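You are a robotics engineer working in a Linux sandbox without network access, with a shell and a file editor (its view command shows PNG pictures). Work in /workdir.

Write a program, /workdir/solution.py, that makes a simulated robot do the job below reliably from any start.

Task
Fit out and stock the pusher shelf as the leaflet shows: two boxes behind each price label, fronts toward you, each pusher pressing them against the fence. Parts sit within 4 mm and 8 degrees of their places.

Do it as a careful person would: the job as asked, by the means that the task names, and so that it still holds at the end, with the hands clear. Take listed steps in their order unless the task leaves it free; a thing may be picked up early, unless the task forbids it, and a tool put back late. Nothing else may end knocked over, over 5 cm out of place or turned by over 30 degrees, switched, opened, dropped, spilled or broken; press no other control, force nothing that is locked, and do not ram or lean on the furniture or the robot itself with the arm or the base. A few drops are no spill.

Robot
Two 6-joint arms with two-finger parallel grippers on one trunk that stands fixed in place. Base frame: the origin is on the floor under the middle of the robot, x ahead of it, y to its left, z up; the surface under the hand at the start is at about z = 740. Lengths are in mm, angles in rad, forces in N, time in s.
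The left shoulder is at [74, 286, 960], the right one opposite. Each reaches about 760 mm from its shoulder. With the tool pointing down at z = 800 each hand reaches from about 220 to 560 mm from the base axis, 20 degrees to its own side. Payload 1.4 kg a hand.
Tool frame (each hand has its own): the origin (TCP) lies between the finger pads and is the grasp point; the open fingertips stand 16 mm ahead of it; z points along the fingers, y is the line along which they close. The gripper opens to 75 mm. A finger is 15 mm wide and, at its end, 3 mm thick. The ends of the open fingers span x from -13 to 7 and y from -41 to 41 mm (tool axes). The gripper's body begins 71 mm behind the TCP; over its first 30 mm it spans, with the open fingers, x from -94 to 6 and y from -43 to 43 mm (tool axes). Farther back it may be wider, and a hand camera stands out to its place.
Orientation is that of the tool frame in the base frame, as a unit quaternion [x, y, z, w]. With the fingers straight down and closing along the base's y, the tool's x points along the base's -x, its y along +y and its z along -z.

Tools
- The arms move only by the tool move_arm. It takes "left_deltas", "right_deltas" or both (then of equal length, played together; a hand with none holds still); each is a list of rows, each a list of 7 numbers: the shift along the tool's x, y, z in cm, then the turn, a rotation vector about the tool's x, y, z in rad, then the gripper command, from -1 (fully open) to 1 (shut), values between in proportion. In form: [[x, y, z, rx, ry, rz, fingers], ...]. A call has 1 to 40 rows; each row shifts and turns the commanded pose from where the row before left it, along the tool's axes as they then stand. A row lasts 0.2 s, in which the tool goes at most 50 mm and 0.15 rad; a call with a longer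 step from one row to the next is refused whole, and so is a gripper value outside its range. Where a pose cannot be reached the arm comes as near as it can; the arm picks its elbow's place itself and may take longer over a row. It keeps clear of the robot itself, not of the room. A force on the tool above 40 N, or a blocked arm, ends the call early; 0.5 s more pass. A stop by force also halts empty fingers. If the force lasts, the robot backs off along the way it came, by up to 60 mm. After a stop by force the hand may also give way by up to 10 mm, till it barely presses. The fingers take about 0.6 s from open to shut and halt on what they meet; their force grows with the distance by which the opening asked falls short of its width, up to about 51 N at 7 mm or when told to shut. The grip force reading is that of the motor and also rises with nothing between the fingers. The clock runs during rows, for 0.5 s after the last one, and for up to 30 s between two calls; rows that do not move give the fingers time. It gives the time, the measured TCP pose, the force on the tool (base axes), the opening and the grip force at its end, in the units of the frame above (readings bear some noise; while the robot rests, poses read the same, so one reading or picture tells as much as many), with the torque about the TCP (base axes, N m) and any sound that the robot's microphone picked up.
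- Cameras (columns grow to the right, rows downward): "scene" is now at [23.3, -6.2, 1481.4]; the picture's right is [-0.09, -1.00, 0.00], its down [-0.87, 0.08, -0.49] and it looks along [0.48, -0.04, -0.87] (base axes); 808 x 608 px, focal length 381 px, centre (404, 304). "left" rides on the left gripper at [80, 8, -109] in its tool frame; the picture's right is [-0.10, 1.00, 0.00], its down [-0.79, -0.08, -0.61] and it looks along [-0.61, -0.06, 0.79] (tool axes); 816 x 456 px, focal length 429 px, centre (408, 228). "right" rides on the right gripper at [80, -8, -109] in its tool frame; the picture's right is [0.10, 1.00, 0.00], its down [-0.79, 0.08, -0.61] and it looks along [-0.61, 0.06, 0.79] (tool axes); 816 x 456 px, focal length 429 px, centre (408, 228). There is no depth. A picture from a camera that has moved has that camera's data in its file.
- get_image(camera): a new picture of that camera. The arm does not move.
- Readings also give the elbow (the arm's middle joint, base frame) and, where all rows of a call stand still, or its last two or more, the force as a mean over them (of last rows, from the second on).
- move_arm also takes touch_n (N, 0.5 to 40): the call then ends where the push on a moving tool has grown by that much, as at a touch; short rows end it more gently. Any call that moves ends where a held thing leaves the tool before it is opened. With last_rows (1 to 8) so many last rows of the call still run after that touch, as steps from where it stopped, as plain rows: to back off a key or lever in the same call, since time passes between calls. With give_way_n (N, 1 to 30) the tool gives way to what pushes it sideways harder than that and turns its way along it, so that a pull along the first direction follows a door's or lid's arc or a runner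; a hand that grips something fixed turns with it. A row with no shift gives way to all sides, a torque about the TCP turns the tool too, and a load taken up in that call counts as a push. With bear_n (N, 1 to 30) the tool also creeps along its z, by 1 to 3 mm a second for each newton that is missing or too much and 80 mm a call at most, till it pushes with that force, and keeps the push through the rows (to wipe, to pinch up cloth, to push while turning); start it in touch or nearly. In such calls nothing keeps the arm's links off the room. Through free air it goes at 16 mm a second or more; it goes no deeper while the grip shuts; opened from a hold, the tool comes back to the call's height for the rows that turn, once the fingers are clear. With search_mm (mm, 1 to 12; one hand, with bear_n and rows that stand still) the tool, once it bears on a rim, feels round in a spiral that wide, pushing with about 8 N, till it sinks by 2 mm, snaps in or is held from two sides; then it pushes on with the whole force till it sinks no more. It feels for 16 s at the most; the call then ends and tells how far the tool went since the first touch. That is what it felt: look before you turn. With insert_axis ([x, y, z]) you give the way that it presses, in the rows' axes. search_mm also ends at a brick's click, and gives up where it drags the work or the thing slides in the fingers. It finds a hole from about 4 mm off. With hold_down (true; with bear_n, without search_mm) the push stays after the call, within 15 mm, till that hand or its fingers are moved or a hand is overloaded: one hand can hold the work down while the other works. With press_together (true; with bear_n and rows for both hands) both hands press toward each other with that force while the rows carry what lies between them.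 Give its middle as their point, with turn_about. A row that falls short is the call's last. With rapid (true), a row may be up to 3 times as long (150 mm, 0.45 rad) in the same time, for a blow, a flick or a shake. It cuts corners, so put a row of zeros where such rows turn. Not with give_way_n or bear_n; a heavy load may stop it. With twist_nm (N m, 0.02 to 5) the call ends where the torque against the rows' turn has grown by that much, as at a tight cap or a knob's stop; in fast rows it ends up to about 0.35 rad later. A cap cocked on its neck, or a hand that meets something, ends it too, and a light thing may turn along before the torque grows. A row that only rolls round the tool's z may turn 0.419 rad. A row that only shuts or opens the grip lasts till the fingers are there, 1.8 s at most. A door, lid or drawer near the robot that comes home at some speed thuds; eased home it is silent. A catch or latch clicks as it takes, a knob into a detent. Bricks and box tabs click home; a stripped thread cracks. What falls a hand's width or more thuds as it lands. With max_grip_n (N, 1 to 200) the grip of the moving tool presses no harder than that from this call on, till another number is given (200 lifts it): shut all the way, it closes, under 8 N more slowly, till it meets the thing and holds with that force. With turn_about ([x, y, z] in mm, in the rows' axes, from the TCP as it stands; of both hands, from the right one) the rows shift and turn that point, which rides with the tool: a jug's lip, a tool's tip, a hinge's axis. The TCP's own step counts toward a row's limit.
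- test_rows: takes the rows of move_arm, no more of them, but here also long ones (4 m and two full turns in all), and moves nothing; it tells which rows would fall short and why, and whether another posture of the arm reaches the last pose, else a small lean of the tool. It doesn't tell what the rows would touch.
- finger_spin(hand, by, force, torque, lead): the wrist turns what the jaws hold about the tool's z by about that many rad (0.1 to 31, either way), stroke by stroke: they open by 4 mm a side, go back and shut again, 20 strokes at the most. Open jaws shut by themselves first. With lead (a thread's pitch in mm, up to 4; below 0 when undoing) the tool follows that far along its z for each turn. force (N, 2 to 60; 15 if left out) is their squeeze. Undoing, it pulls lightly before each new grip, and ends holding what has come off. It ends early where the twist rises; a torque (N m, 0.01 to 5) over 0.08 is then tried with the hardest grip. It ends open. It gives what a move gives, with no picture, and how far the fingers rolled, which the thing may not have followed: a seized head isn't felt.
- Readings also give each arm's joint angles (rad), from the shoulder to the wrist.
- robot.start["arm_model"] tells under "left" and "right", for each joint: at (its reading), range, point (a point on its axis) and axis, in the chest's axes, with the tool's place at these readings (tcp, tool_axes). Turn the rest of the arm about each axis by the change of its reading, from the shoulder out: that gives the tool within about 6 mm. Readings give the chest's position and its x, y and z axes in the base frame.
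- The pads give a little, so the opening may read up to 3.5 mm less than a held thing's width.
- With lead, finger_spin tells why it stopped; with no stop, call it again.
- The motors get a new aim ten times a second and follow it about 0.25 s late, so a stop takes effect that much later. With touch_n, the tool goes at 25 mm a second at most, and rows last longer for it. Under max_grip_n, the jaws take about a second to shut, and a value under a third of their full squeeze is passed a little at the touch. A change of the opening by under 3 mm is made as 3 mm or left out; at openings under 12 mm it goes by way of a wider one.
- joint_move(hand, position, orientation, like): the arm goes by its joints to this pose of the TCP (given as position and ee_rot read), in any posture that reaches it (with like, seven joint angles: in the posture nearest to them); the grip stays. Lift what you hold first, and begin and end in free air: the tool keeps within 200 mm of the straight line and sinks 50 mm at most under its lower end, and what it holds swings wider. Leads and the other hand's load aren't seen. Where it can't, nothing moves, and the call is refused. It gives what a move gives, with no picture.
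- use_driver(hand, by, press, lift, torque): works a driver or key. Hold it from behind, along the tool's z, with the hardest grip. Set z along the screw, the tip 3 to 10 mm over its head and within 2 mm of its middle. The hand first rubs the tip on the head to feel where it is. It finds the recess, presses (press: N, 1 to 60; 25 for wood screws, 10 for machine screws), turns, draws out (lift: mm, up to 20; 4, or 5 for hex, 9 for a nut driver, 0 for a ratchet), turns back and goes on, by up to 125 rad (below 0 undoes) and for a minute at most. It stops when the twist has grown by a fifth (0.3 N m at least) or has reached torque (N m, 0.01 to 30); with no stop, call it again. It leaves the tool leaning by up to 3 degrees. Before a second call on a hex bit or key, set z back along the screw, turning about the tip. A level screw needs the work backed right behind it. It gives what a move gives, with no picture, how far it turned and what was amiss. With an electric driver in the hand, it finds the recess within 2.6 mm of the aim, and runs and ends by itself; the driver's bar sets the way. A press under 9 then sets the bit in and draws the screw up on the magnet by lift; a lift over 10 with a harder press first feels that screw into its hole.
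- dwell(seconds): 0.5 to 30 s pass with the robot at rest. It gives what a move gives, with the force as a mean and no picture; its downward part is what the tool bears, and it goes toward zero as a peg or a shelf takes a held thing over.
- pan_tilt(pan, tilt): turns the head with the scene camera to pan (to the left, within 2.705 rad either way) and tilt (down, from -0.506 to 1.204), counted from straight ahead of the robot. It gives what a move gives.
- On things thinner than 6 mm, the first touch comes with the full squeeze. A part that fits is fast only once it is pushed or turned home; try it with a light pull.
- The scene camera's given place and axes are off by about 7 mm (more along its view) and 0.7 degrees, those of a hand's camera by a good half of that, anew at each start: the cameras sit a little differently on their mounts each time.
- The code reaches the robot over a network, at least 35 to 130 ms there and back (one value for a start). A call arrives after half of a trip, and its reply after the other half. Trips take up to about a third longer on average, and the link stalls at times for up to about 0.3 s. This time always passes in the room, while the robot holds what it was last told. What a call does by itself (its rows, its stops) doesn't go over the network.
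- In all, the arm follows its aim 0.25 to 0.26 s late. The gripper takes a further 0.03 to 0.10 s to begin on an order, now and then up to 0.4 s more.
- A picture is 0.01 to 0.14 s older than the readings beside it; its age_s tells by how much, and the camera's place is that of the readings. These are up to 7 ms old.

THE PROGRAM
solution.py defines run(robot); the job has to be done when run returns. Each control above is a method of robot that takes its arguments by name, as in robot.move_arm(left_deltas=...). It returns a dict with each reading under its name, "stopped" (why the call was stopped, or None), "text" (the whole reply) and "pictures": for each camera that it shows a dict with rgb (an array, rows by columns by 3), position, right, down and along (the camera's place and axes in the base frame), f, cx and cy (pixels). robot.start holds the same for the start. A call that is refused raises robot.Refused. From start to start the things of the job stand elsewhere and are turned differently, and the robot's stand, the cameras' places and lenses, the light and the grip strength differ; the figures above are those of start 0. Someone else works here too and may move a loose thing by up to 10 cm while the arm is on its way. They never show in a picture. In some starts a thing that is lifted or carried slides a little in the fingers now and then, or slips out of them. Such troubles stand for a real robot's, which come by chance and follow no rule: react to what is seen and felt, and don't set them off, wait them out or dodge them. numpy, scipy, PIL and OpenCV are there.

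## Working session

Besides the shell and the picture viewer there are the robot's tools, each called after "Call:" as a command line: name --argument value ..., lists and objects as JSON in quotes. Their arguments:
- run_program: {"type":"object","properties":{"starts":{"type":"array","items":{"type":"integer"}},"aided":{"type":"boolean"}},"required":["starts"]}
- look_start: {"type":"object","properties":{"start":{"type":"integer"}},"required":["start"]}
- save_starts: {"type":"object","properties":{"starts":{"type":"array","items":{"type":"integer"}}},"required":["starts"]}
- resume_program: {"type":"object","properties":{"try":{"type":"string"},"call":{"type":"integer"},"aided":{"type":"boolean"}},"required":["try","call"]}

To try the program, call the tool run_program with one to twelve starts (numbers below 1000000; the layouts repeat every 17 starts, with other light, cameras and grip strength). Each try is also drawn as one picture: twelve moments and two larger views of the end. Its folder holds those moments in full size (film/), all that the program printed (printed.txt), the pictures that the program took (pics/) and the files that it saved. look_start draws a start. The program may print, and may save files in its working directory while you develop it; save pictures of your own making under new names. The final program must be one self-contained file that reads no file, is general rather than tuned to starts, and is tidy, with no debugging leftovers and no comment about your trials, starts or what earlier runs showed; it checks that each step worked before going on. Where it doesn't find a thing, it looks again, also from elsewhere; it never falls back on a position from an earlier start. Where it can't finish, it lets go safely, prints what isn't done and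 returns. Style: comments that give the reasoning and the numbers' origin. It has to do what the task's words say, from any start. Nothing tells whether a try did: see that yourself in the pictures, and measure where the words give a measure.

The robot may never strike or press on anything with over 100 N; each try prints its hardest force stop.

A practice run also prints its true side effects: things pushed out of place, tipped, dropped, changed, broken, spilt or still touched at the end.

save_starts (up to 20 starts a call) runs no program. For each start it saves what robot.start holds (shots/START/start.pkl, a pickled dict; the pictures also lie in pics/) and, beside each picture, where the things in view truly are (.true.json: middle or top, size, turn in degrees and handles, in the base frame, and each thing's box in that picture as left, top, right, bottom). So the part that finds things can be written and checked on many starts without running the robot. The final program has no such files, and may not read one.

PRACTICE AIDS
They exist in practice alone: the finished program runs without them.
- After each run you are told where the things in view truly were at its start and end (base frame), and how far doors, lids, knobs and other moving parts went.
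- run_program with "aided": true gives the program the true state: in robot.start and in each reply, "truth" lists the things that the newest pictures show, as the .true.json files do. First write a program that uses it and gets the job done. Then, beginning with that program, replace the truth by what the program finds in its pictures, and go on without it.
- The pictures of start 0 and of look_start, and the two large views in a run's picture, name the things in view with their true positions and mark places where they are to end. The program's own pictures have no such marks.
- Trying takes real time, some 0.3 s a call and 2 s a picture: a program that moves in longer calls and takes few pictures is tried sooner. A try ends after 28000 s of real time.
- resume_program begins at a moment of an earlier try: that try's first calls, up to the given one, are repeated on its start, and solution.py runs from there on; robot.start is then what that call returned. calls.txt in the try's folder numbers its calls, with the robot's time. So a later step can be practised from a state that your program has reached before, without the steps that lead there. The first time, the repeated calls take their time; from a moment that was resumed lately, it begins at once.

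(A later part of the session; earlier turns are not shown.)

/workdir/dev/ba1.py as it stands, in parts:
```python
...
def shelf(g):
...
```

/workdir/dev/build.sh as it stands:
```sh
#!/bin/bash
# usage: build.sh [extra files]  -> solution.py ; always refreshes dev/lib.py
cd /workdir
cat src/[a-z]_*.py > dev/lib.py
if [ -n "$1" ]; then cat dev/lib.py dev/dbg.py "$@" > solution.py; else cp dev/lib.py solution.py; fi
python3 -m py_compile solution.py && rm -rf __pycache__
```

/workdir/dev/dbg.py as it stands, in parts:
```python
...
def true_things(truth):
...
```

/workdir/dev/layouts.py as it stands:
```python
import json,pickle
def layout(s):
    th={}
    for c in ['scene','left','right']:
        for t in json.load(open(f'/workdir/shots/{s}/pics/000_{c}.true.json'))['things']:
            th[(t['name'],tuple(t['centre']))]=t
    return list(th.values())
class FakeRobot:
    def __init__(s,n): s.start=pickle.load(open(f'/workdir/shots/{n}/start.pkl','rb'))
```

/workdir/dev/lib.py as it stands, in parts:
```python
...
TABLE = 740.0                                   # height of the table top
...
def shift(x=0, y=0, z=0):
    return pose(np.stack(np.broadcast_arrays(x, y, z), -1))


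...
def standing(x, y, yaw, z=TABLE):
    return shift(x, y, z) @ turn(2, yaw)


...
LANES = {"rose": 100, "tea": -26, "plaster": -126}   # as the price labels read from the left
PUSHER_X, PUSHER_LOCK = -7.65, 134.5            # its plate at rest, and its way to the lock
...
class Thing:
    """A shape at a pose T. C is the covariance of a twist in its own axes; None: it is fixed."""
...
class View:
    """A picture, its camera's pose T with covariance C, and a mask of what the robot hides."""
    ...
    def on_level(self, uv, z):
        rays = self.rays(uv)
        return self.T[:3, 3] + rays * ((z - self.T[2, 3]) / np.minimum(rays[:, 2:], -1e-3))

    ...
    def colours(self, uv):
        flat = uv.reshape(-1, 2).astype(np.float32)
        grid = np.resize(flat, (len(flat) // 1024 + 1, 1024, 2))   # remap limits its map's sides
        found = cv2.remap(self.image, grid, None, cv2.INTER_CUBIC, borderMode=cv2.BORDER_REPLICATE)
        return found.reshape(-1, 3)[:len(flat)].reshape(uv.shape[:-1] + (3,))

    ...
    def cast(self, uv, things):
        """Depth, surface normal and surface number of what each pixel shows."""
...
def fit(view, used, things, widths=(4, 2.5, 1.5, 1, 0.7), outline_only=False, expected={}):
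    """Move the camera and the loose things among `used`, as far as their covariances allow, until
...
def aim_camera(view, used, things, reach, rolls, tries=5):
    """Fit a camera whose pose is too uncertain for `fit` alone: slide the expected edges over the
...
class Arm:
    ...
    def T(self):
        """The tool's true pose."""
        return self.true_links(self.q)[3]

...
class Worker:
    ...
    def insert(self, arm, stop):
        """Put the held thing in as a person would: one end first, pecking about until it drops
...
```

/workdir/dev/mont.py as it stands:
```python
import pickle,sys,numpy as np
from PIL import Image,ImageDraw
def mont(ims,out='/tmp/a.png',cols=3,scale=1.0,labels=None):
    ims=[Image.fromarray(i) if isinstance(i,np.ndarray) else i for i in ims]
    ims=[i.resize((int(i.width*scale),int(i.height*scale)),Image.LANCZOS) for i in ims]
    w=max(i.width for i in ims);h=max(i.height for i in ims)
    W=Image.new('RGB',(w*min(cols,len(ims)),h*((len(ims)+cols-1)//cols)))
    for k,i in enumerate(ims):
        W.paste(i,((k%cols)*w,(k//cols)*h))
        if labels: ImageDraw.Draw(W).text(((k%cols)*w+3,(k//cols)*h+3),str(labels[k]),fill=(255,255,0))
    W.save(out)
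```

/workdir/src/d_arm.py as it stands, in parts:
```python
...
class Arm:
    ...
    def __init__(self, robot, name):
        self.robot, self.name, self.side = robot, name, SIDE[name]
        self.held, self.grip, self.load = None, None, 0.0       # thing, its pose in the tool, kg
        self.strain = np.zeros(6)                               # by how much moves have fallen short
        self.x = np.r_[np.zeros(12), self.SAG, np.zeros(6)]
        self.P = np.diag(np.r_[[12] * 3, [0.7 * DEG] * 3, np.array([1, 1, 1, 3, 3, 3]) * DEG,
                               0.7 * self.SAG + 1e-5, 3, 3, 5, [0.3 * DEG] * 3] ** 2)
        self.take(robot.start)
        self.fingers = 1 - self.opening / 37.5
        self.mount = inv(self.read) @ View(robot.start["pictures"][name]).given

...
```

Call:
run_program --starts '[18,19,20,22,23,24,27,28,30,31,32,33]' --aided true

```text
start 18: the program ran to its end; ended at 10 s after 8 calls; force stops 0; side effects: none; picture: runs/014_start18/film.png
truly, at the start (base frame, mm): shelf divider middle [525.0, -135.0, 773.0], turned -105.0 degrees; shelf divider middle [586.0, -219.0, 773.0], turned -88.0 degrees; shelf divider middle [408.0, -242.0, 773.0], turned -68.0 degrees; shelf divider middle [585.0, -344.0, 773.0], turned -90.0 degrees; front fence middle [392.0, 151.0, 763.0], turned -87.0 degrees; rose soap box middle [369.0, 401.0, 781.0], turned -62.0 degrees; rose soap box middle [562.0, 401.0, 781.0], turned -89.0 degrees; tea soap box middle [470.0, 364.0, 781.0], turned -80.0 degrees; tea soap box middle [662.0, 416.0, 781.0], turned -60.0 degrees; plaster box middle [446.0, 546.0, 785.0], turned -114.0 degrees; plaster box middle [567.0, 565.0, 785.0], turned -87.0 degrees; price strip middle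 [334.0, 14.0, 755.0], turned 87.0 degrees; right pusher middle [506.0, -26.0, 788.0], slid to -0.0 (shut 0.0, open 135.0); middle pusher middle [506.0, 74.0, 788.0], slid to -0.0 (shut 0.0, open 135.0); left pusher middle [506.0, 200.0, 788.0], slid to -0.0 (shut 0.0, open 135.0)
truly, at the end (base frame, mm): shelf divider middle [525.0, -135.0, 773.0], turned -105.0 degrees; shelf divider middle [586.0, -219.0, 773.0], turned -88.0 degrees; shelf divider middle [408.0, -242.0, 773.0], turned -68.0 degrees; shelf divider middle [585.0, -344.0, 773.0], turned -90.0 degrees; front fence middle [392.0, 151.0, 763.0], turned -87.0 degrees; rose soap box middle [369.0, 401.0, 781.0], turned -62.0 degrees; rose soap box middle [562.0, 401.0, 781.0], turned -89.0 degrees; tea soap box middle [470.0, 364.0, 781.0], turned -80.0 degrees; tea soap box middle [662.0, 416.0, 781.0], turned -60.0 degrees; plaster box middle [446.0, 546.0, 785.0], turned -114.0 degrees; plaster box middle [567.0, 565.0, 785.0], turned -87.0 degrees; price strip middle [334.0, 14.0, 755.0], turned 87.0 degrees
truly, parts that move: right pusher slides from 0 (shut) to 135 (open) mm: -0 at the start, -0 to -0 on the way, -0 at the end; middle pusher slides from 0 (shut) to 135 (open) mm: -0 at the start, -0 to -0 on the way, -0 at the end; left pusher slides from 0 (shut) to 135 (open) mm: -0 at the start, -0 to -0 on the way, -0 at the end

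start 19: the program crashed; ended at 0 s after 1 calls; force stops 0; side effects: none; picture: runs/014_start19/film.png
truly, at the start (base frame, mm): shelf divider middle [433.0, -164.0, 773.0], turned -87.0 degrees; shelf divider middle [300.0, -256.0, 773.0], turned -102.0 degrees; shelf divider middle [502.0, -287.0, 773.0], turned -92.0 degrees; shelf divider middle [508.0, -402.0, 773.0], turned -114.0 degrees; front fence middle [296.0, 124.0, 763.0], turned -87.0 degrees; rose soap box middle [269.0, 379.0, 781.0], turned -89.0 degrees; rose soap box middle [441.0, 330.0, 781.0], turned -83.0 degrees; tea soap box middle [359.0, 316.0, 781.0], turned -88.0 degrees; tea soap box middle [553.0, 352.0, 781.0], turned -92.0 degrees; plaster box middle [362.0, 482.0, 785.0], turned -91.0 degrees; plaster box middle [485.0, 474.0, 785.0], turned -94.0 degrees; price strip middle [235.0, -26.0, 755.0], turned -89.0 degrees; right pusher middle [406.0, -76.0, 788.0], slid to -0.0 (shut 0.0, open 135.0); middle pusher middle [406.0, 24.0, 788.0], slid to -0.0 (shut 0.0, open 135.0); left pusher middle [406.0, 150.0, 788.0], slid to -0.0 (shut 0.0, open 135.0)
truly, at the end (base frame, mm): shelf divider middle [433.0, -164.0, 773.0], turned -87.0 degrees; shelf divider middle [300.0, -256.0, 773.0], turned -102.0 degrees; shelf divider middle [502.0, -287.0, 773.0], turned -92.0 degrees; shelf divider middle [508.0, -402.0, 773.0], turned -114.0 degrees; front fence middle [296.0, 124.0, 763.0], turned -87.0 degrees; rose soap box middle [269.0, 379.0, 781.0], turned -89.0 degrees; rose soap box middle [441.0, 330.0, 781.0], turned -83.0 degrees; tea soap box middle [359.0, 316.0, 781.0], turned -88.0 degrees; tea soap box middle [553.0, 352.0, 781.0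], turned -92.0 degrees; plaster box middle [362.0, 482.0, 785.0], turned -91.0 degrees; plaster box middle [485.0, 474.0, 785.0], turned -94.0 degrees; price strip middle [235.0, -26.0, 755.0], turned -89.0 degrees; right pusher middle [406.0, -76.0, 788.0], slid to -0.0 (shut 0.0, open 135.0); middle pusher middle [406.0, 24.0, 788.0], slid to -0.0 (shut 0.0, open 135.0); left pusher middle [406.0, 150.0, 788.0], slid to -0.0 (shut 0.0, open 135.0)
truly, parts that move: right pusher slides from 0 (shut) to 135 (open) mm: -0 at the start, -0 to -0 on the way, -0 at the end; middle pusher slides from 0 (shut) to 135 (open) mm: -0 at the start, -0 to -0 on the way, -0 at the end; left pusher slides from 0 (shut) to 135 (open) mm: -0 at the start, -0 to -0 on the way, -0 at the end
Traceback (most recent call last):
  File "solution.py", line 1387, in run
    a.swing(PARK)
    ~~~~~~~^^^^^^
  File "solution.py", line 665, in swing
    return self.play(self.rows_through(readings, 49))
           ~~~~~~~~~^^^^^^^^^^^^^^^^^^^^^^^^^^^^^^^^^
  File "solution.py", line 630, in play
    self.take(self.robot.move_arm(**{self.name + "_deltas": rows[k:k + 40]}, **options))
              ~~~~~~~~~~~~~~~~~~~^^^^^^^^^^^^^^^^^^^^^^^^^^^^^^^^^^^^^^^^^^^^^^^^^^^^^^
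Refused: -1.0026666666666664 is not a number from -1 to 1

start 20: the program ran to its end; ended at 9 s after 8 calls; force stops 0; side effects: none; picture: runs/014_start20/film.png
truly, at the start (base frame, mm): shelf divider middle [545.0, -296.0, 773.0], turned -85.0 degrees; shelf divider middle [365.0, -318.0, 773.0], turned -98.0 degrees; shelf divider middle [412.0, -394.0, 773.0], turned -86.0 degrees; shelf divider middle [379.0, -481.0, 773.0], turned -80.0 degrees; front fence middle [351.0, -8.0, 763.0], turned -89.0 degrees; rose soap box middle [329.0, 241.0, 781.0], turned -94.0 degrees; rose soap box middle [525.0, 220.0, 781.0], turned -95.0 degrees; tea soap box middle [418.0, 240.0, 781.0], turned -114.0 degrees; tea soap box middle [657.0, 222.0, 781.0], turned -121.0 degrees; plaster box middle [411.0, 422.0, 785.0], turned -75.0 degrees; plaster box middle [530.0, 347.0, 785.0], turned 21.0 degrees; price strip middle [268.0, 162.0, 755.0], turned 90.0 degrees; right pusher middle [456.0, -176.0, 788.0], slid to -0.0 (shut 0.0, open 135.0); middle pusher middle [456.0, -76.0, 788.0], slid to -0.0 (shut 0.0, open 135.0); left pusher middle [456.0, 50.0, 788.0], slid to -0.0 (shut 0.0, open 135.0)
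truly, at the end (base frame, mm): shelf divider middle [545.0, -296.0, 773.0], turned -85.0 degrees; shelf divider middle [365.0, -318.0, 773.0], turned -98.0 degrees; shelf divider middle [412.0, -394.0, 773.0], turned -86.0 degrees; shelf divider middle [379.0, -481.0, 773.0], turned -80.0 degrees; front fence middle [351.0, -8.0, 763.0], turned -89.0 degrees; rose soap box middle [329.0, 241.0, 781.0], turned -94.0 degrees; rose soap box middle [525.0, 220.0, 781.0], turned -95.0 degrees; tea soap box middle [418.0, 240.0, 781.0], turned -114.0 degrees; tea soap box middle [657.0, 222.0, 781.0], turned -121.0 degrees; plaster box middle [411.0, 422.0, 785.0], turned -75.0 degrees; plaster box middle [530.0, 347.0, 785.0], turned 21.0 degrees; price strip middle [268.0, 162.0, 755.0], turned 90.0 degrees
truly, parts that move: right pusher slides from 0 (shut) to 135 (open) mm: -0 at the start, -0 to -0 on the way, -0 at the end; middle pusher slides from 0 (shut) to 135 (open) mm: -0 at the start, -0 to -0 on the way, -0 at the end; left pusher slides from 0 (shut) to 135 (open) mm: -0 at the start, -0 to -0 on the way, -0 at the end

start 22: the program crashed; ended at 0 s after 1 calls; force stops 0; side effects: none; picture: runs/014_start22/film.png
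truly, at the start (base frame, mm): shelf divider middle [566.0, -184.0, 773.0], turned -104.0 degrees; shelf divider middle [432.0, -254.0, 773.0], turned -97.0 degrees; shelf divider middle [526.0, -300.0, 773.0], turned -90.0 degrees; shelf divider middle [605.0, -410.0, 773.0], turned -96.0 degrees; front fence middle [384.0, -28.0, 763.0], turned -90.0 degrees; rose soap box middle [367.0, 363.0, 781.0], turned -85.0 degrees; rose soap box middle [559.0, 319.0, 781.0], turned 91.0 degrees; tea soap box middle [448.0, 318.0, 781.0], turned -93.0 degrees; tea soap box middle [670.0, 322.0, 781.0], turned -82.0 degrees; plaster box middle [437.0, 506.0, 785.0], turned -78.0 degrees; plaster box middle [631.0, 444.0, 785.0], turned -91.0 degrees; price strip middle [323.0, 117.0, 755.0], turned 84.0 degrees; right pusher middle [506.0, -76.0, 788.0], slid to -0.0 (shut 0.0, open 135.0); middle pusher middle [506.0, 24.0, 788.0], slid to -0.0 (shut 0.0, open 135.0); left pusher middle [506.0, 150.0, 788.0], slid to -0.0 (shut 0.0, open 135.0)
truly, at the end (base frame, mm): shelf divider middle [566.0, -184.0, 773.0], turned -104.0 degrees; shelf divider middle [432.0, -254.0, 773.0], turned -97.0 degrees; shelf divider middle [526.0, -300.0, 773.0], turned -90.0 degrees; shelf divider middle [605.0, -410.0, 773.0], turned -96.0 degrees; front fence middle [384.0, -28.0, 763.0], turned -90.0 degrees; rose soap box middle [367.0, 363.0, 781.0], turned -85.0 degrees; rose soap box middle [559.0, 319.0, 781.0], turned 91.0 degrees; tea soap box middle [448.0, 318.0, 781.0], turned -93.0 degrees; tea soap box middle [670.0, 322.0, 781.0], turned -82.0 degrees; plaster box middle [437.0, 506.0, 785.0], turned -78.0 degrees; plaster box middle [631.0, 444.0, 785.0], turned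 -91.0 degrees; price strip middle [323.0, 117.0, 755.0], turned 84.0 degrees; right pusher middle [506.0, -76.0, 788.0], slid to -0.0 (shut 0.0, open 135.0); middle pusher middle [506.0, 24.0, 788.0], slid to -0.0 (shut 0.0, open 135.0); left pusher middle [506.0, 150.0, 788.0], slid to -0.0 (shut 0.0, open 135.0)
truly, parts that move: right pusher slides from 0 (shut) to 135 (open) mm: -0 at the start, -0 to -0 on the way, -0 at the end; middle pusher slides from 0 (shut) to 135 (open) mm: -0 at the start, -0 to -0 on the way, -0 at the end; left pusher slides from 0 (shut) to 135 (open) mm: -0 at the start, -0 to -0 on the way, -0 at the end
Traceback (most recent call last):
  File "solution.py", line 1387, in run
    a.swing(PARK)
    ~~~~~~~^^^^^^
  File "solution.py", line 665, in swing
    return self.play(self.rows_through(readings, 49))
           ~~~~~~~~~^^^^^^^^^^^^^^^^^^^^^^^^^^^^^^^^^
  File "solution.py", line 630, in play
    self.take(self.robot.move_arm(**{self.name + "_deltas": rows[k:k + 40]}, **options))
              ~~~~~~~~~~~~~~~~~~~^^^^^^^^^^^^^^^^^^^^^^^^^^^^^^^^^^^^^^^^^^^^^^^^^^^^^^
Refused: -1.0026666666666664 is not a number from -1 to 1

start 23: the program ran to its end; ended at 10 s after 8 calls; force stops 0; side effects: none; picture: runs/014_start23/film.png
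truly, at the start (base frame, mm): shelf divider middle [426.0, -339.0, 773.0], turned -88.0 degrees; shelf divider middle [415.0, -406.0, 773.0], turned -91.0 degrees; shelf divider middle [501.0, -449.0, 773.0], turned -89.0 degrees; shelf divider middle [408.0, -548.0, 773.0], turned -101.0 degrees; front fence middle [371.0, -85.0, 763.0], turned -95.0 degrees; rose soap box middle [356.0, 204.0, 781.0], turned -90.0 degrees; rose soap box middle [491.0, 166.0, 781.0], turned -94.0 degrees; tea soap box middle [428.0, 206.0, 781.0], turned -90.0 degrees; tea soap box middle [596.0, 205.0, 781.0], turned 68.0 degrees; plaster box middle [435.0, 356.0, 785.0], turned -76.0 degrees; plaster box middle [621.0, 337.0, 785.0], turned -100.0 degrees; price strip middle [327.0, -62.0, 755.0], turned -90.0 degrees; right pusher middle [456.0, -226.0, 788.0], slid to -0.0 (shut 0.0, open 135.0); middle pusher middle [456.0, -126.0, 788.0], slid to -0.0 (shut 0.0, open 135.0); left pusher middle [456.0, 0.0, 788.0], slid to -0.0 (shut 0.0, open 135.0)
truly, at the end (base frame, mm): shelf divider middle [426.0, -339.0, 773.0], turned -88.0 degrees; shelf divider middle [415.0, -406.0, 773.0], turned -91.0 degrees; shelf divider middle [501.0, -449.0, 773.0], turned -89.0 degrees; shelf divider middle [408.0, -548.0, 773.0], turned -101.0 degrees; front fence middle [371.0, -85.0, 763.0], turned -95.0 degrees; rose soap box middle [356.0, 204.0, 781.0], turned -90.0 degrees; rose soap box middle [491.0, 166.0, 781.0], turned -94.0 degrees; tea soap box middle [428.0, 206.0, 781.0], turned -90.0 degrees; tea soap box middle [596.0, 205.0, 781.0], turned 68.0 degrees; plaster box middle [435.0, 356.0, 785.0], turned -76.0 degrees; plaster box middle [621.0, 337.0, 785.0], turned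 -100.0 degrees; price strip middle [327.0, -62.0, 755.0], turned -90.0 degrees; right pusher middle [456.0, -226.0, 788.0], slid to -0.0 (shut 0.0, open 135.0)
truly, parts that move: right pusher slides from 0 (shut) to 135 (open) mm: -0 at the start, -0 to -0 on the way, -0 at the end; middle pusher slides from 0 (shut) to 135 (open) mm: -0 at the start, -0 to -0 on the way, -0 at the end; left pusher slides from 0 (shut) to 135 (open) mm: -0 at the start, -0 to -0 on the way, -0 at the end

start 24: the program ran to its end; ended at 9 s after 8 calls; force stops 0; side effects: none; picture: runs/014_start24/film.png
truly, at the start (base frame, mm): shelf divider middle [576.0, -231.0, 773.0], turned -79.0 degrees; shelf divider middle [571.0, -309.0, 773.0], turned -94.0 degrees; shelf divider middle [472.0, -359.0, 773.0], turned -92.0 degrees; shelf divider middle [530.0, -443.0, 773.0], turned -66.0 degrees; front fence middle [426.0, -33.0, 763.0], turned -92.0 degrees; rose soap box middle [359.0, 276.0, 781.0], turned -76.0 degrees; rose soap box middle [536.0, 297.0, 781.0], turned -83.0 degrees; tea soap box middle [445.0, 286.0, 781.0], turned -80.0 degrees; tea soap box middle [709.0, 312.0, 781.0], turned -117.0 degrees; plaster box middle [399.0, 421.0, 785.0], turned -89.0 degrees; plaster box middle [579.0, 429.0, 785.0], turned -95.0 degrees; price strip middle [337.0, -26.0, 755.0], turned 87.0 degrees; right pusher middle [506.0, -126.0, 788.0], slid to -0.0 (shut 0.0, open 135.0); left pusher middle [506.0, 100.0, 788.0], slid to -0.0 (shut 0.0, open 135.0); middle pusher middle [506.0, -26.0, 788.0], slid to -0.0 (shut 0.0, open 135.0)
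truly, at the end (base frame, mm): shelf divider middle [576.0, -231.0, 773.0], turned -79.0 degrees; shelf divider middle [571.0, -309.0, 773.0], turned -94.0 degrees; shelf divider middle [472.0, -359.0, 773.0], turned -92.0 degrees; shelf divider middle [530.0, -443.0, 773.0], turned -66.0 degrees; front fence middle [426.0, -33.0, 763.0], turned -92.0 degrees; rose soap box middle [359.0, 276.0, 781.0], turned -76.0 degrees; rose soap box middle [536.0, 297.0, 781.0], turned -83.0 degrees; tea soap box middle [445.0, 286.0, 781.0], turned -80.0 degrees; tea soap box middle [709.0, 312.0, 781.0], turned -117.0 degrees; plaster box middle [399.0, 421.0, 785.0], turned -89.0 degrees; plaster box middle [579.0, 429.0, 785.0], turned -95.0 degrees; price strip middle [337.0, -26.0, 755.0], turned 87.0 degrees
truly, parts that move: right pusher slides from 0 (shut) to 135 (open) mm: -0 at the start, -0 to -0 on the way, -0 at the end; left pusher slides from 0 (shut) to 135 (open) mm: -0 at the start, -0 to -0 on the way, -0 at the end; middle pusher slides from 0 (shut) to 135 (open) mm: -0 at the start, -0 to -0 on the way, -0 at the end

start 27: the program ran to its end; ended at 9 s after 8 calls; force stops 0; side effects: none; picture: runs/014_start27/film.png
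truly, at the start (base frame, mm): shelf divider middle [469.0, -314.0, 773.0], turned -94.0 degrees; shelf divider middle [527.0, -397.0, 773.0], turned -72.0 degrees; shelf divider middle [494.0, -476.0, 773.0], turned -88.0 degrees; shelf divider middle [559.0, -563.0, 773.0], turned -70.0 degrees; front fence middle [406.0, -99.0, 763.0], turned -82.0 degrees; rose soap box middle [378.0, 149.0, 781.0], turned -106.0 degrees; rose soap box middle [552.0, 197.0, 781.0], turned -80.0 degrees; tea soap box middle [469.0, 182.0, 781.0], turned -94.0 degrees; tea soap box middle [651.0, 233.0, 781.0], turned 94.0 degrees; plaster box middle [469.0, 351.0, 785.0], turned 169.0 degrees; plaster box middle [562.0, 340.0, 785.0], turned -98.0 degrees; price strip middle [325.0, -217.0, 755.0], turned 88.0 degrees; right pusher middle [506.0, -226.0, 788.0], slid to -0.0 (shut 0.0, open 135.0); middle pusher middle [506.0, -126.0, 788.0], slid to -0.0 (shut 0.0, open 135.0); left pusher middle [506.0, 0.0, 788.0], slid to -0.0 (shut 0.0, open 135.0)
truly, at the end (base frame, mm): shelf divider middle [469.0, -314.0, 773.0], turned -94.0 degrees; shelf divider middle [527.0, -397.0, 773.0], turned -72.0 degrees; shelf divider middle [494.0, -476.0, 773.0], turned -88.0 degrees; shelf divider middle [559.0, -563.0, 773.0], turned -70.0 degrees; front fence middle [406.0, -99.0, 763.0], turned -82.0 degrees; rose soap box middle [378.0, 149.0, 781.0], turned -106.0 degrees; rose soap box middle [552.0, 197.0, 781.0], turned -80.0 degrees; tea soap box middle [469.0, 182.0, 781.0], turned -94.0 degrees; tea soap box middle [651.0, 233.0, 781.0], turned 94.0 degrees; plaster box middle [469.0, 351.0, 785.0], turned 169.0 degrees; plaster box middle [562.0, 340.0, 785.0], turned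 -98.0 degrees; price strip middle [325.0, -217.0, 755.0], turned 88.0 degrees
truly, parts that move: right pusher slides from 0 (shut) to 135 (open) mm: -0 at the start, -0 to -0 on the way, -0 at the end; middle pusher slides from 0 (shut) to 135 (open) mm: -0 at the start, -0 to -0 on the way, -0 at the end; left pusher slides from 0 (shut) to 135 (open) mm: -0 at the start, -0 to -0 on the way, -0 at the end

start 28: the program ran to its end; ended at 10 s after 8 calls; force stops 0; side effects: none; picture: runs/014_start28/film.png
truly, at the start (base frame, mm): shelf divider middle [460.0, -208.0, 773.0], turned -92.0 degrees; shelf divider middle [495.0, -247.0, 773.0], turned -93.0 degrees; shelf divider middle [451.0, -305.0, 773.0], turned -102.0 degrees; shelf divider middle [505.0, -381.0, 773.0], turned -99.0 degrees; front fence middle [407.0, 22.0, 763.0], turned -85.0 degrees; rose soap box middle [364.0, 312.0, 781.0], turned -105.0 degrees; rose soap box middle [548.0, 319.0, 781.0], turned -96.0 degrees; tea soap box middle [455.0, 322.0, 781.0], turned -75.0 degrees; tea soap box middle [668.0, 318.0, 781.0], turned -13.0 degrees; plaster box middle [365.0, 475.0, 785.0], turned -60.0 degrees; plaster box middle [534.0, 455.0, 785.0], turned -63.0 degrees; price strip middle [332.0, 39.0, 755.0], turned -91.0 degrees; left pusher middle [506.0, 150.0, 788.0], slid to -0.0 (shut 0.0, open 135.0); middle pusher middle [506.0, 24.0, 788.0], slid to -0.0 (shut 0.0, open 135.0); right pusher middle [506.0, -76.0, 788.0], slid to -0.0 (shut 0.0, open 135.0)
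truly, at the end (base frame, mm): shelf divider middle [460.0, -208.0, 773.0], turned -92.0 degrees; shelf divider middle [495.0, -247.0, 773.0], turned -93.0 degrees; shelf divider middle [451.0, -305.0, 773.0], turned -102.0 degrees; shelf divider middle [505.0, -381.0, 773.0], turned -99.0 degrees; front fence middle [407.0, 22.0, 763.0], turned -85.0 degrees; rose soap box middle [364.0, 312.0, 781.0], turned -105.0 degrees; rose soap box middle [548.0, 319.0, 781.0], turned -96.0 degrees; tea soap box middle [455.0, 322.0, 781.0], turned -75.0 degrees; tea soap box middle [668.0, 318.0, 781.0], turned -13.0 degrees; plaster box middle [365.0, 475.0, 785.0], turned -60.0 degrees; plaster box middle [534.0, 455.0, 785.0], turned -63.0 degrees; price strip middle [332.0, 39.0, 755.0], turned -91.0 degrees
truly, parts that move: left pusher slides from 0 (shut) to 135 (open) mm: -0 at the start, -0 to -0 on the way, -0 at the end; middle pusher slides from 0 (shut) to 135 (open) mm: -0 at the start, -0 to -0 on the way, -0 at the end; right pusher slides from 0 (shut) to 135 (open) mm: -0 at the start, -0 to -0 on the way, -0 at the end

start 30: the program ran to its end; ended at 9 s after 8 calls; force stops 0; side effects: none; picture: runs/014_start30/film.png
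truly, at the start (base frame, mm): shelf divider middle [423.0, -276.0, 773.0], turned -84.0 degrees; shelf divider middle [413.0, -325.0, 773.0], turned -92.0 degrees; shelf divider middle [421.0, -410.0, 773.0], turned -105.0 degrees; shelf divider middle [252.0, -491.0, 773.0], turned -92.0 degrees; front fence middle [265.0, -46.0, 763.0], turned -88.0 degrees; rose soap box middle [252.0, 217.0, 781.0], turned -92.0 degrees; rose soap box middle [384.0, 210.0, 781.0], turned -91.0 degrees; tea soap box middle [323.0, 230.0, 781.0], turned -92.0 degrees; tea soap box middle [498.0, 257.0, 781.0], turned 2.0 degrees; plaster box middle [210.0, 339.0, 785.0], turned -85.0 degrees; plaster box middle [282.0, 387.0, 785.0], turned -115.0 degrees; price strip middle [222.0, -129.0, 755.0], turned -88.0 degrees; left pusher middle [356.0, 50.0, 788.0], slid to -0.0 (shut 0.0, open 135.0); right pusher middle [356.0, -176.0, 788.0], slid to -0.0 (shut 0.0, open 135.0); middle pusher middle [356.0, -76.0, 788.0], slid to -0.0 (shut 0.0, open 135.0); leaflet middle [688.0, -49.0, 873.0], turned -93.0 degrees
truly, at the end (base frame, mm): shelf divider middle [423.0, -276.0, 773.0], turned -84.0 degrees; shelf divider middle [413.0, -325.0, 773.0], turned -92.0 degrees; shelf divider middle [421.0, -410.0, 773.0], turned -105.0 degrees; shelf divider middle [252.0, -491.0, 773.0], turned -92.0 degrees; front fence middle [265.0, -46.0, 763.0], turned -88.0 degrees; rose soap box middle [252.0, 217.0, 781.0], turned -92.0 degrees; rose soap box middle [384.0, 210.0, 781.0], turned -91.0 degrees; tea soap box middle [323.0, 230.0, 781.0], turned -92.0 degrees; tea soap box middle [498.0, 257.0, 781.0], turned 2.0 degrees; plaster box middle [210.0, 339.0, 785.0], turned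 -85.0 degrees; plaster box middle [282.0, 387.0, 785.0], turned -115.0 degrees; price strip middle [222.0, -129.0, 755.0], turned -88.0 degrees; right pusher middle [356.0, -176.0, 788.0], slid to -0.0 (shut 0.0, open 135.0)
truly, parts that move: left pusher slides from 0 (shut) to 135 (open) mm: -0 at the start, -0 to -0 on the way, -0 at the end; right pusher slides from 0 (shut) to 135 (open) mm: -0 at the start, -0 to -0 on the way, -0 at the end; middle pusher slides from 0 (shut) to 135 (open) mm: -0 at the start, -0 to -0 on the way, -0 at the end

start 31: the program ran to its end; ended at 9 s after 8 calls; force stops 0; side effects: none; picture: runs/014_start31/film.png
truly, at the start (base frame, mm): shelf divider middle [436.0, -138.0, 773.0], turned -87.0 degrees; shelf divider middle [428.0, -197.0, 773.0], turned -76.0 degrees; shelf divider middle [395.0, -262.0, 773.0], turned -94.0 degrees; shelf divider middle [448.0, -340.0, 773.0], turned -114.0 degrees; front fence middle [367.0, 89.0, 763.0], turned -94.0 degrees; rose soap box middle [356.0, 361.0, 781.0], turned -95.0 degrees; rose soap box middle [497.0, 391.0, 781.0], turned -86.0 degrees; tea soap box middle [420.0, 367.0, 781.0], turned -90.0 degrees; tea soap box middle [663.0, 441.0, 781.0], turned 104.0 degrees; plaster box middle [420.0, 527.0, 785.0], turned 150.0 degrees; plaster box middle [519.0, 520.0, 785.0], turned -117.0 degrees; price strip middle [286.0, 44.0, 755.0], turned 91.0 degrees; left pusher middle [456.0, 200.0, 788.0], slid to -0.0 (shut 0.0, open 135.0); right pusher middle [456.0, -26.0, 788.0], slid to -0.0 (shut 0.0, open 135.0); middle pusher middle [456.0, 74.0, 788.0], slid to -0.0 (shut 0.0, open 135.0)
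truly, at the end (base frame, mm): shelf divider middle [436.0, -138.0, 773.0], turned -87.0 degrees; shelf divider middle [428.0, -197.0, 773.0], turned -76.0 degrees; shelf divider middle [395.0, -262.0, 773.0], turned -94.0 degrees; shelf divider middle [448.0, -340.0, 773.0], turned -114.0 degrees; front fence middle [367.0, 89.0, 763.0], turned -94.0 degrees; rose soap box middle [356.0, 361.0, 781.0], turned -95.0 degrees; rose soap box middle [497.0, 391.0, 781.0], turned -86.0 degrees; tea soap box middle [420.0, 367.0, 781.0], turned -90.0 degrees; tea soap box middle [663.0, 441.0, 781.0], turned 104.0 degrees; plaster box middle [420.0, 527.0, 785.0], turned 150.0 degrees; plaster box middle [519.0, 520.0, 785.0], turned -117.0 degrees; price strip middle [286.0, 44.0, 755.0], turned 91.0 degrees; left pusher middle [456.0, 200.0, 788.0], slid to -0.0 (shut 0.0, open 135.0)
truly, parts that move: left pusher slides from 0 (shut) to 135 (open) mm: -0 at the start, -0 to -0 on the way, -0 at the end; right pusher slides from 0 (shut) to 135 (open) mm: -0 at the start, -0 to -0 on the way, -0 at the end; middle pusher slides from 0 (shut) to 135 (open) mm: -0 at the start, -0 to -0 on the way, -0 at the end

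start 32: the program crashed; ended at 0 s after 1 calls; force stops 0; side effects: none; picture: runs/014_start32/film.png
truly, at the start (base frame, mm): shelf divider middle [444.0, -190.0, 773.0], turned -85.0 degrees; shelf divider middle [494.0, -260.0, 773.0], turned -94.0 degrees; shelf divider middle [338.0, -315.0, 773.0], turned -89.0 degrees; shelf divider middle [311.0, -392.0, 773.0], turned -99.0 degrees; front fence middle [313.0, 114.0, 763.0], turned -90.0 degrees; rose soap box middle [247.0, 232.0, 781.0], turned -92.0 degrees; rose soap box middle [472.0, 341.0, 781.0], turned -84.0 degrees; tea soap box middle [376.0, 320.0, 781.0], turned 103.0 degrees; tea soap box middle [557.0, 330.0, 781.0], turned -67.0 degrees; plaster box middle [322.0, 474.0, 785.0], turned 159.0 degrees; plaster box middle [483.0, 505.0, 785.0], turned -101.0 degrees; price strip middle [267.0, -121.0, 755.0], turned 87.0 degrees; left pusher middle [406.0, 150.0, 788.0], slid to -0.0 (shut 0.0, open 135.0); right pusher middle [406.0, -76.0, 788.0], slid to -0.0 (shut 0.0, open 135.0); middle pusher middle [406.0, 24.0, 788.0], slid to -0.0 (shut 0.0, open 135.0)
truly, at the end (base frame, mm): shelf divider middle [444.0, -190.0, 773.0], turned -85.0 degrees; shelf divider middle [494.0, -260.0, 773.0], turned -94.0 degrees; shelf divider middle [338.0, -315.0, 773.0], turned -89.0 degrees; shelf divider middle [311.0, -392.0, 773.0], turned -99.0 degrees; front fence middle [313.0, 114.0, 763.0], turned -90.0 degrees; rose soap box middle [247.0, 232.0, 781.0], turned -92.0 degrees; rose soap box middle [472.0, 341.0, 781.0], turned -84.0 degrees; tea soap box middle [376.0, 320.0, 781.0], turned 103.0 degrees; tea soap box middle [557.0, 330.0, 781.0], turned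 -67.0 degrees; plaster box middle [322.0, 474.0, 785.0], turned 159.0 degrees; plaster box middle [483.0, 505.0, 785.0], turned -101.0 degrees; price strip middle [267.0, -121.0, 755.0], turned 87.0 degrees; left pusher middle [406.0, 150.0, 788.0], slid to -0.0 (shut 0.0, open 135.0); right pusher middle [406.0, -76.0, 788.0], slid to -0.0 (shut 0.0, open 135.0); middle pusher middle [406.0, 24.0, 788.0], slid to -0.0 (shut 0.0, open 135.0)
truly, parts that move: left pusher slides from 0 (shut) to 135 (open) mm: -0 at the start, -0 to -0 on the way, -0 at the end; right pusher slides from 0 (shut) to 135 (open) mm: -0 at the start, -0 to -0 on the way, -0 at the end; middle pusher slides from 0 (shut) to 135 (open) mm: -0 at the start, -0 to -0 on the way, -0 at the end
Traceback (most recent call last):
  File "solution.py", line 1387, in run
    a.swing(PARK)
    ~~~~~~~^^^^^^
  File "solution.py", line 665, in swing
    return self.play(self.rows_through(readings, 49))
           ~~~~~~~~~^^^^^^^^^^^^^^^^^^^^^^^^^^^^^^^^^
  File "solution.py", line 630, in play
    self.take(self.robot.move_arm(**{self.name + "_deltas": rows[k:k + 40]}, **options))
              ~~~~~~~~~~~~~~~~~~~^^^^^^^^^^^^^^^^^^^^^^^^^^^^^^^^^^^^^^^^^^^^^^^^^^^^^^
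Refused: -1.0026666666666664 is not a number from -1 to 1

start 33: the program ran to its end; ended at 9 s after 8 calls; force stops 0; side effects: none; picture: runs/014_start33/film.png
truly, at the start (base frame, mm): shelf divider middle [576.0, -256.0, 773.0], turned -91.0 degrees; shelf divider middle [556.0, -300.0, 773.0], turned -90.0 degrees; shelf divider middle [523.0, -355.0, 773.0], turned -105.0 degrees; shelf divider middle [577.0, -470.0, 773.0], turned -98.0 degrees; front fence middle [422.0, 17.0, 763.0], turned -90.0 degrees; rose soap box middle [372.0, 252.0, 781.0], turned -86.0 degrees; rose soap box middle [540.0, 315.0, 781.0], turned -89.0 degrees; tea soap box middle [459.0, 282.0, 781.0], turned 66.0 degrees; tea soap box middle [715.0, 287.0, 781.0], turned 87.0 degrees; plaster box middle [460.0, 452.0, 785.0], turned -124.0 degrees; plaster box middle [619.0, 385.0, 785.0], turned -122.0 degrees; price strip middle [362.0, -164.0, 755.0], turned -80.0 degrees
truly, at the end (base frame, mm): shelf divider middle [576.0, -256.0, 773.0], turned -91.0 degrees; shelf divider middle [556.0, -300.0, 773.0], turned -90.0 degrees; shelf divider middle [523.0, -355.0, 773.0], turned -105.0 degrees; shelf divider middle [577.0, -470.0, 773.0], turned -98.0 degrees; front fence middle [422.0, 17.0, 763.0], turned -90.0 degrees; rose soap box middle [372.0, 252.0, 781.0], turned -86.0 degrees; rose soap box middle [540.0, 315.0, 781.0], turned -89.0 degrees; tea soap box middle [459.0, 282.0, 781.0], turned 66.0 degrees; tea soap box middle [715.0, 287.0, 781.0], turned 87.0 degrees; plaster box middle [460.0, 452.0, 785.0], turned -124.0 degrees; plaster box middle [619.0, 385.0, 785.0], turned -122.0 degrees; price strip middle [362.0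, -164.0, 755.0], turned -80.0 degrees
```

```bash
cd /workdir; sed -i 's|        self.fingers = 1 - self.opening / 37.5|        self.fingers = -1.0|' src/d_arm.py; python3 - <<'E'
import sys,pickle,glob
sys.path.insert(0,'/workdir/dev')
from mont import mont
fs=sorted(glob.glob('runs/014*/log.pkl'))
ims=[pickle.load(open(f,'rb'))[0]['pic']['rgb'][90:470,50:760] for f in fs]
mont(ims[:8],cols=2,scale=1.15,labels=fs)
E
```

```text
(no output)
```

View /tmp/a.png

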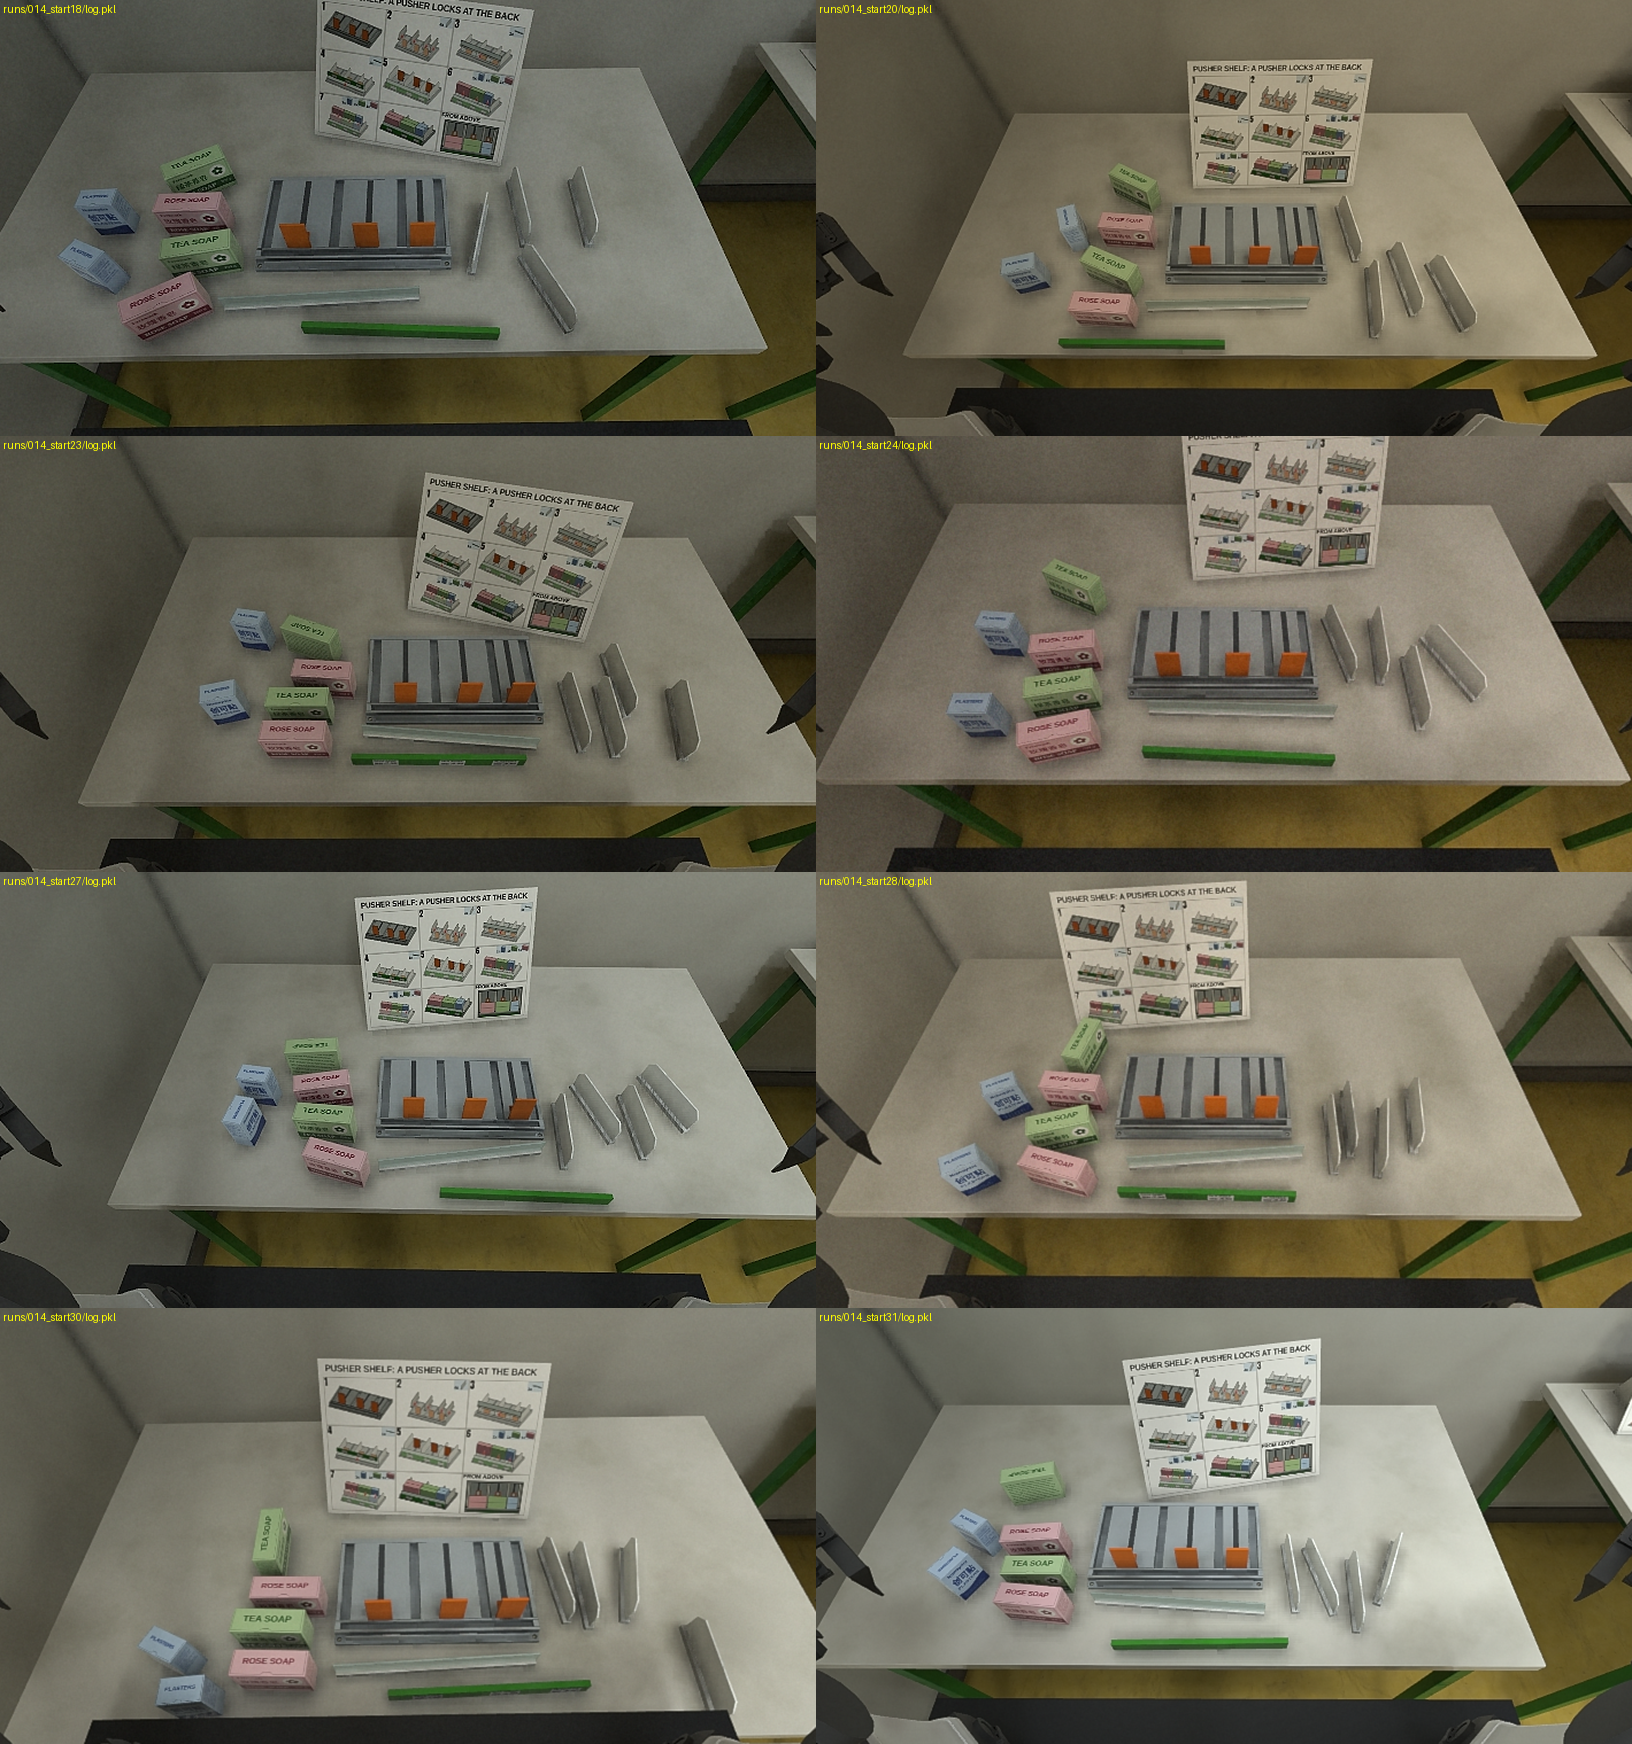

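```bash
cd /workdir; cat > dev/data.py <<'E'
import sys,pickle,glob,json,re
sys.path.insert(0,'/workdir/dev')
exec(open('/workdir/dev/lib.py').read()+open('/workdir/dev/dbg.py').read())
from layouts import *
from mont import mont
SH={0:(456,-50),1:(506,100),2:(406,50),3:(456,-50),4:(456,0),5:(506,50),6:(456,-100),7:(506,0),8:(406,-50),9:(406,0),10:(506,-100),11:(506,50),12:(406,0),13:(356,-50),14:(456,100),15:(406,50),16:(506,0)}
def note(*a): pass
def picture(path):
    d=json.load(open(path[:-4]+'.json')); d['rgb']=np.array(Image.open(path).convert('RGB')); return d
def sets():
    for d in sorted(glob.glob('/workdir/runs/*')):
        if int(d.split('/')[-1][:3])<12: continue
        f=sorted(glob.glob(d+'/pics/*_scene.png'))
        if len(f)>1:
            s=int(d.split('start')[1]); yield s,d,picture(f[1])
def truth_world(s):
    tr=layout(s%17); shelf=Thing('shelf',standing(*SH[s%17],0))
    return shelf,[Thing('pusher',shelf.T@shift(PUSHER_X,y)) for y in LANES.values()],true_things(tr)
E
cat > /tmp/c1.py <<'E'
exec(open('/workdir/dev/data.py').read())
for s,d,pic in sets():
    v=View(pic); shelf,ps,parts=truth_world(s); th=[shelf]+ps+parts
    aim_camera(v,th,th,15,[0]); m,c=fit(v,th,th)
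    uv=np.indices(v.size).reshape(2,-1).T.astype(float); P=v.on_level(uv,TABLE)
    k=(abs(P[:,0]-shelf.T[0,3]-50)<240)&(abs(P[:,1]-shelf.T[1,3])<600); uv=uv[k]
    _,nrm,surf=v.cast(uv,th); col=v.colours(uv); white=np.median(col[surf<0],0)
    L=np.log(np.maximum(col,3)/white); f=np.c_[L[:,0]-L[:,1],L[:,2]-L[:,1],L[:,1]]
    out=[]
    for kind in('pusher','rose','tea','plaster','strip','fence','divider','shelf'):
        k=np.isin(surf,[2*i for i,t in enumerate(th) if t.kind==kind])
        if kind in('rose','tea','plaster','strip'): k&=nrm[:,2]>.9
        out.append(f"{kind[:2]}{np.median(f[k],0).round(2)}")
    print(s,white.round(),f[surf<0].std(0).round(2),' '.join(out)); print('    ',m.round(2))
E
dev/build.sh; OMP_NUM_THREADS=1 python3 /tmp/c1.py
```

```text
17 [129. 123. 110.] [0.02 0.02 0.16] pu[ 0.66 -0.92 -0.69] ro[0.18 0.1  0.05] te[-0.16 -0.21  0.15] pl[-0.13  0.17  0.12] st[-0.72 -0.9  -0.2 ] fe[-0.07  0.02 -0.08] di[-0.01  0.   -0.18] sh[-0.06  0.08 -0.12]
     [0.76 0.73 0.71 0.7  0.67 0.78 0.72 0.69 0.67 0.61 0.62 0.61 0.47 0.58 0.62 0.7 ]
17 [131. 124. 112.] [0.02 0.02 0.16] pu[ 0.65 -0.88 -0.72] ro[0.18 0.1  0.05] te[-0.15 -0.2   0.14] pl[-0.13  0.17  0.11] st[-0.72 -0.89 -0.22] fe[-0.07  0.02 -0.08] di[-0.01  0.   -0.18] sh[-0.06  0.08 -0.14]
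     [0.73 0.72 0.7  0.7  0.66 0.79 0.71 0.72 0.68 0.61 0.64 0.57 0.47 0.56 0.62 0.71]
18 [109. 111. 102.] [0.03 0.03 0.17] pu[ 0.67 -1.01 -0.72] ro[ 0.21  0.09 -0.07] te[-0.16 -0.22  0.09] pl[-0.13  0.17  0.02] st[-0.73 -0.92 -0.23] fe[-0.08  0.02 -0.07] di[-0.01  0.   -0.17] sh[-0.06  0.08 -0.2 ]
     [0.67 0.59 0.72 0.69 0.66 0.64 0.69 0.67 0.61 0.61 0.65 0.61 0.61 0.57 0.56 0.76]
20 [140. 131. 107.] [0.02 0.03 0.17] pu[ 0.66 -0.91 -0.78] ro[ 0.19  0.1  -0.01] te[-0.15 -0.21  0.08] pl[-0.13  0.18  0.01] st[-0.7  -0.88 -0.37] fe[-0.06  0.01 -0.1 ] di[-0.01 -0.   -0.24] sh[-0.05  0.08 -0.19]
     [0.68 0.76 0.72 0.6  0.71 0.65 0.73 0.69 0.63 0.58 0.57 0.62 0.66 0.53 0.58 0.71]
23 [110. 107.  93.] [0.04 0.05 0.18] pu[ 0.64 -0.91 -0.67] ro[0.19 0.1  0.06] te[-0.17 -0.21  0.16] pl[-0.14  0.18  0.16] st[-0.69 -0.89 -0.22] fe[-0.08  0.02 -0.03] di[-0.01 -0.02 -0.25] sh[-0.06  0.08 -0.17]
     [0.69 0.71 0.64 0.61 0.69 0.7  0.67 0.62 0.66 0.6  0.68 0.67 0.53 0.58 0.53 0.65]
24 [140. 131. 115.] [0.02 0.02 0.15] pu[ 0.67 -0.95 -0.73] ro[ 0.19  0.1  -0.02] te[-0.15 -0.21  0.09] pl[-0.12  0.17  0.01] st[-0.71 -0.87 -0.24] fe[-0.07  0.02 -0.13] di[-0.01  0.01 -0.21] sh[-0.05  0.08 -0.23]
     [0.64 0.67 0.62 0.67 0.65 0.65 0.63 0.65 0.59 0.61 0.6  0.63 0.54 0.55 0.54 0.75]
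27 [137. 138. 128.] [0.02 0.02 0.15] pu[ 0.65 -0.85 -0.78] ro[ 0.19  0.09 -0.02] te[-0.15 -0.21  0.08] pl[-0.12  0.16  0.09] st[-0.73 -0.9  -0.29] fe[-0.07  0.01 -0.09] di[-0.01 -0.   -0.16] sh[-0.05  0.07 -0.21]
     [0.72 0.71 0.71 0.65 0.7  0.74 0.75 0.71 0.65 0.65 0.73 0.62 0.51 0.64 0.54 0.77]
28 [151. 143. 124.] [0.02 0.02 0.15] pu[ 0.66 -1.   -0.6 ] ro[0.18 0.1  0.04] te[-0.15 -0.19  0.14] pl[-0.12  0.17  0.08] st[-0.63 -0.76 -0.24] fe[-0.07  0.03 -0.02] di[-0.01  0.01 -0.24] sh[-0.05  0.08 -0.2 ]
     [0.65 0.61 0.68 0.69 0.62 0.52 0.63 0.61 0.5  0.6  0.54 0.6  0.52 0.51 0.49 0.63]
30 [133. 131. 117.] [0.03 0.03 0.47] pu[ 0.62 -0.75 -0.6 ] ro[0.18 0.1  0.14] te[-0.15 -0.2   0.22] pl[-0.13  0.17  0.1 ] st[-0.66 -0.84 -0.31] fe[-0.06  0.03  0.02] di[-0.01 -0.   -0.23] sh[-0.06  0.09 -0.06]
     [0.67 0.73 0.67 0.65 0.7  0.61 0.63 0.55 0.59 0.58 0.68 0.68 0.51 0.61 0.52 0.7 ]
31 [165. 167. 156.] [0.03 0.03 0.18] pu[ 0.63 -0.74 -0.71] ro[ 0.19  0.09 -0.07] te[-0.14 -0.2   0.03] pl[-0.12  0.15 -0.  ] st[-0.69 -0.86 -0.23] fe[-0.06  0.01 -0.09] di[-0.01  0.   -0.13] sh[-0.05  0.08 -0.17]
     [0.71 0.61 0.77 0.8  0.64 0.74 0.68 0.59 0.68 0.6  0.71 0.75 0.49 0.54 0.6  0.8 ]
33 [118. 107.  91.] [0.01 0.02 0.16] pu[ 0.69 -1.12 -0.8 ] ro[ 0.2   0.11 -0.03] te[-0.17 -0.22  0.11] pl[-0.14  0.19  0.02] st[-0.77 -0.98 -0.25] fe[-0.08  0.01 -0.18] di[-0.01  0.01 -0.28] sh[-0.06  0.09 -0.21]
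     [0.72 0.64 0.7  0.7  0.65 0.67 0.63 0.64 0.63 0.56 0.62 0.61 0.42 0.49 0.56 0.72]
```

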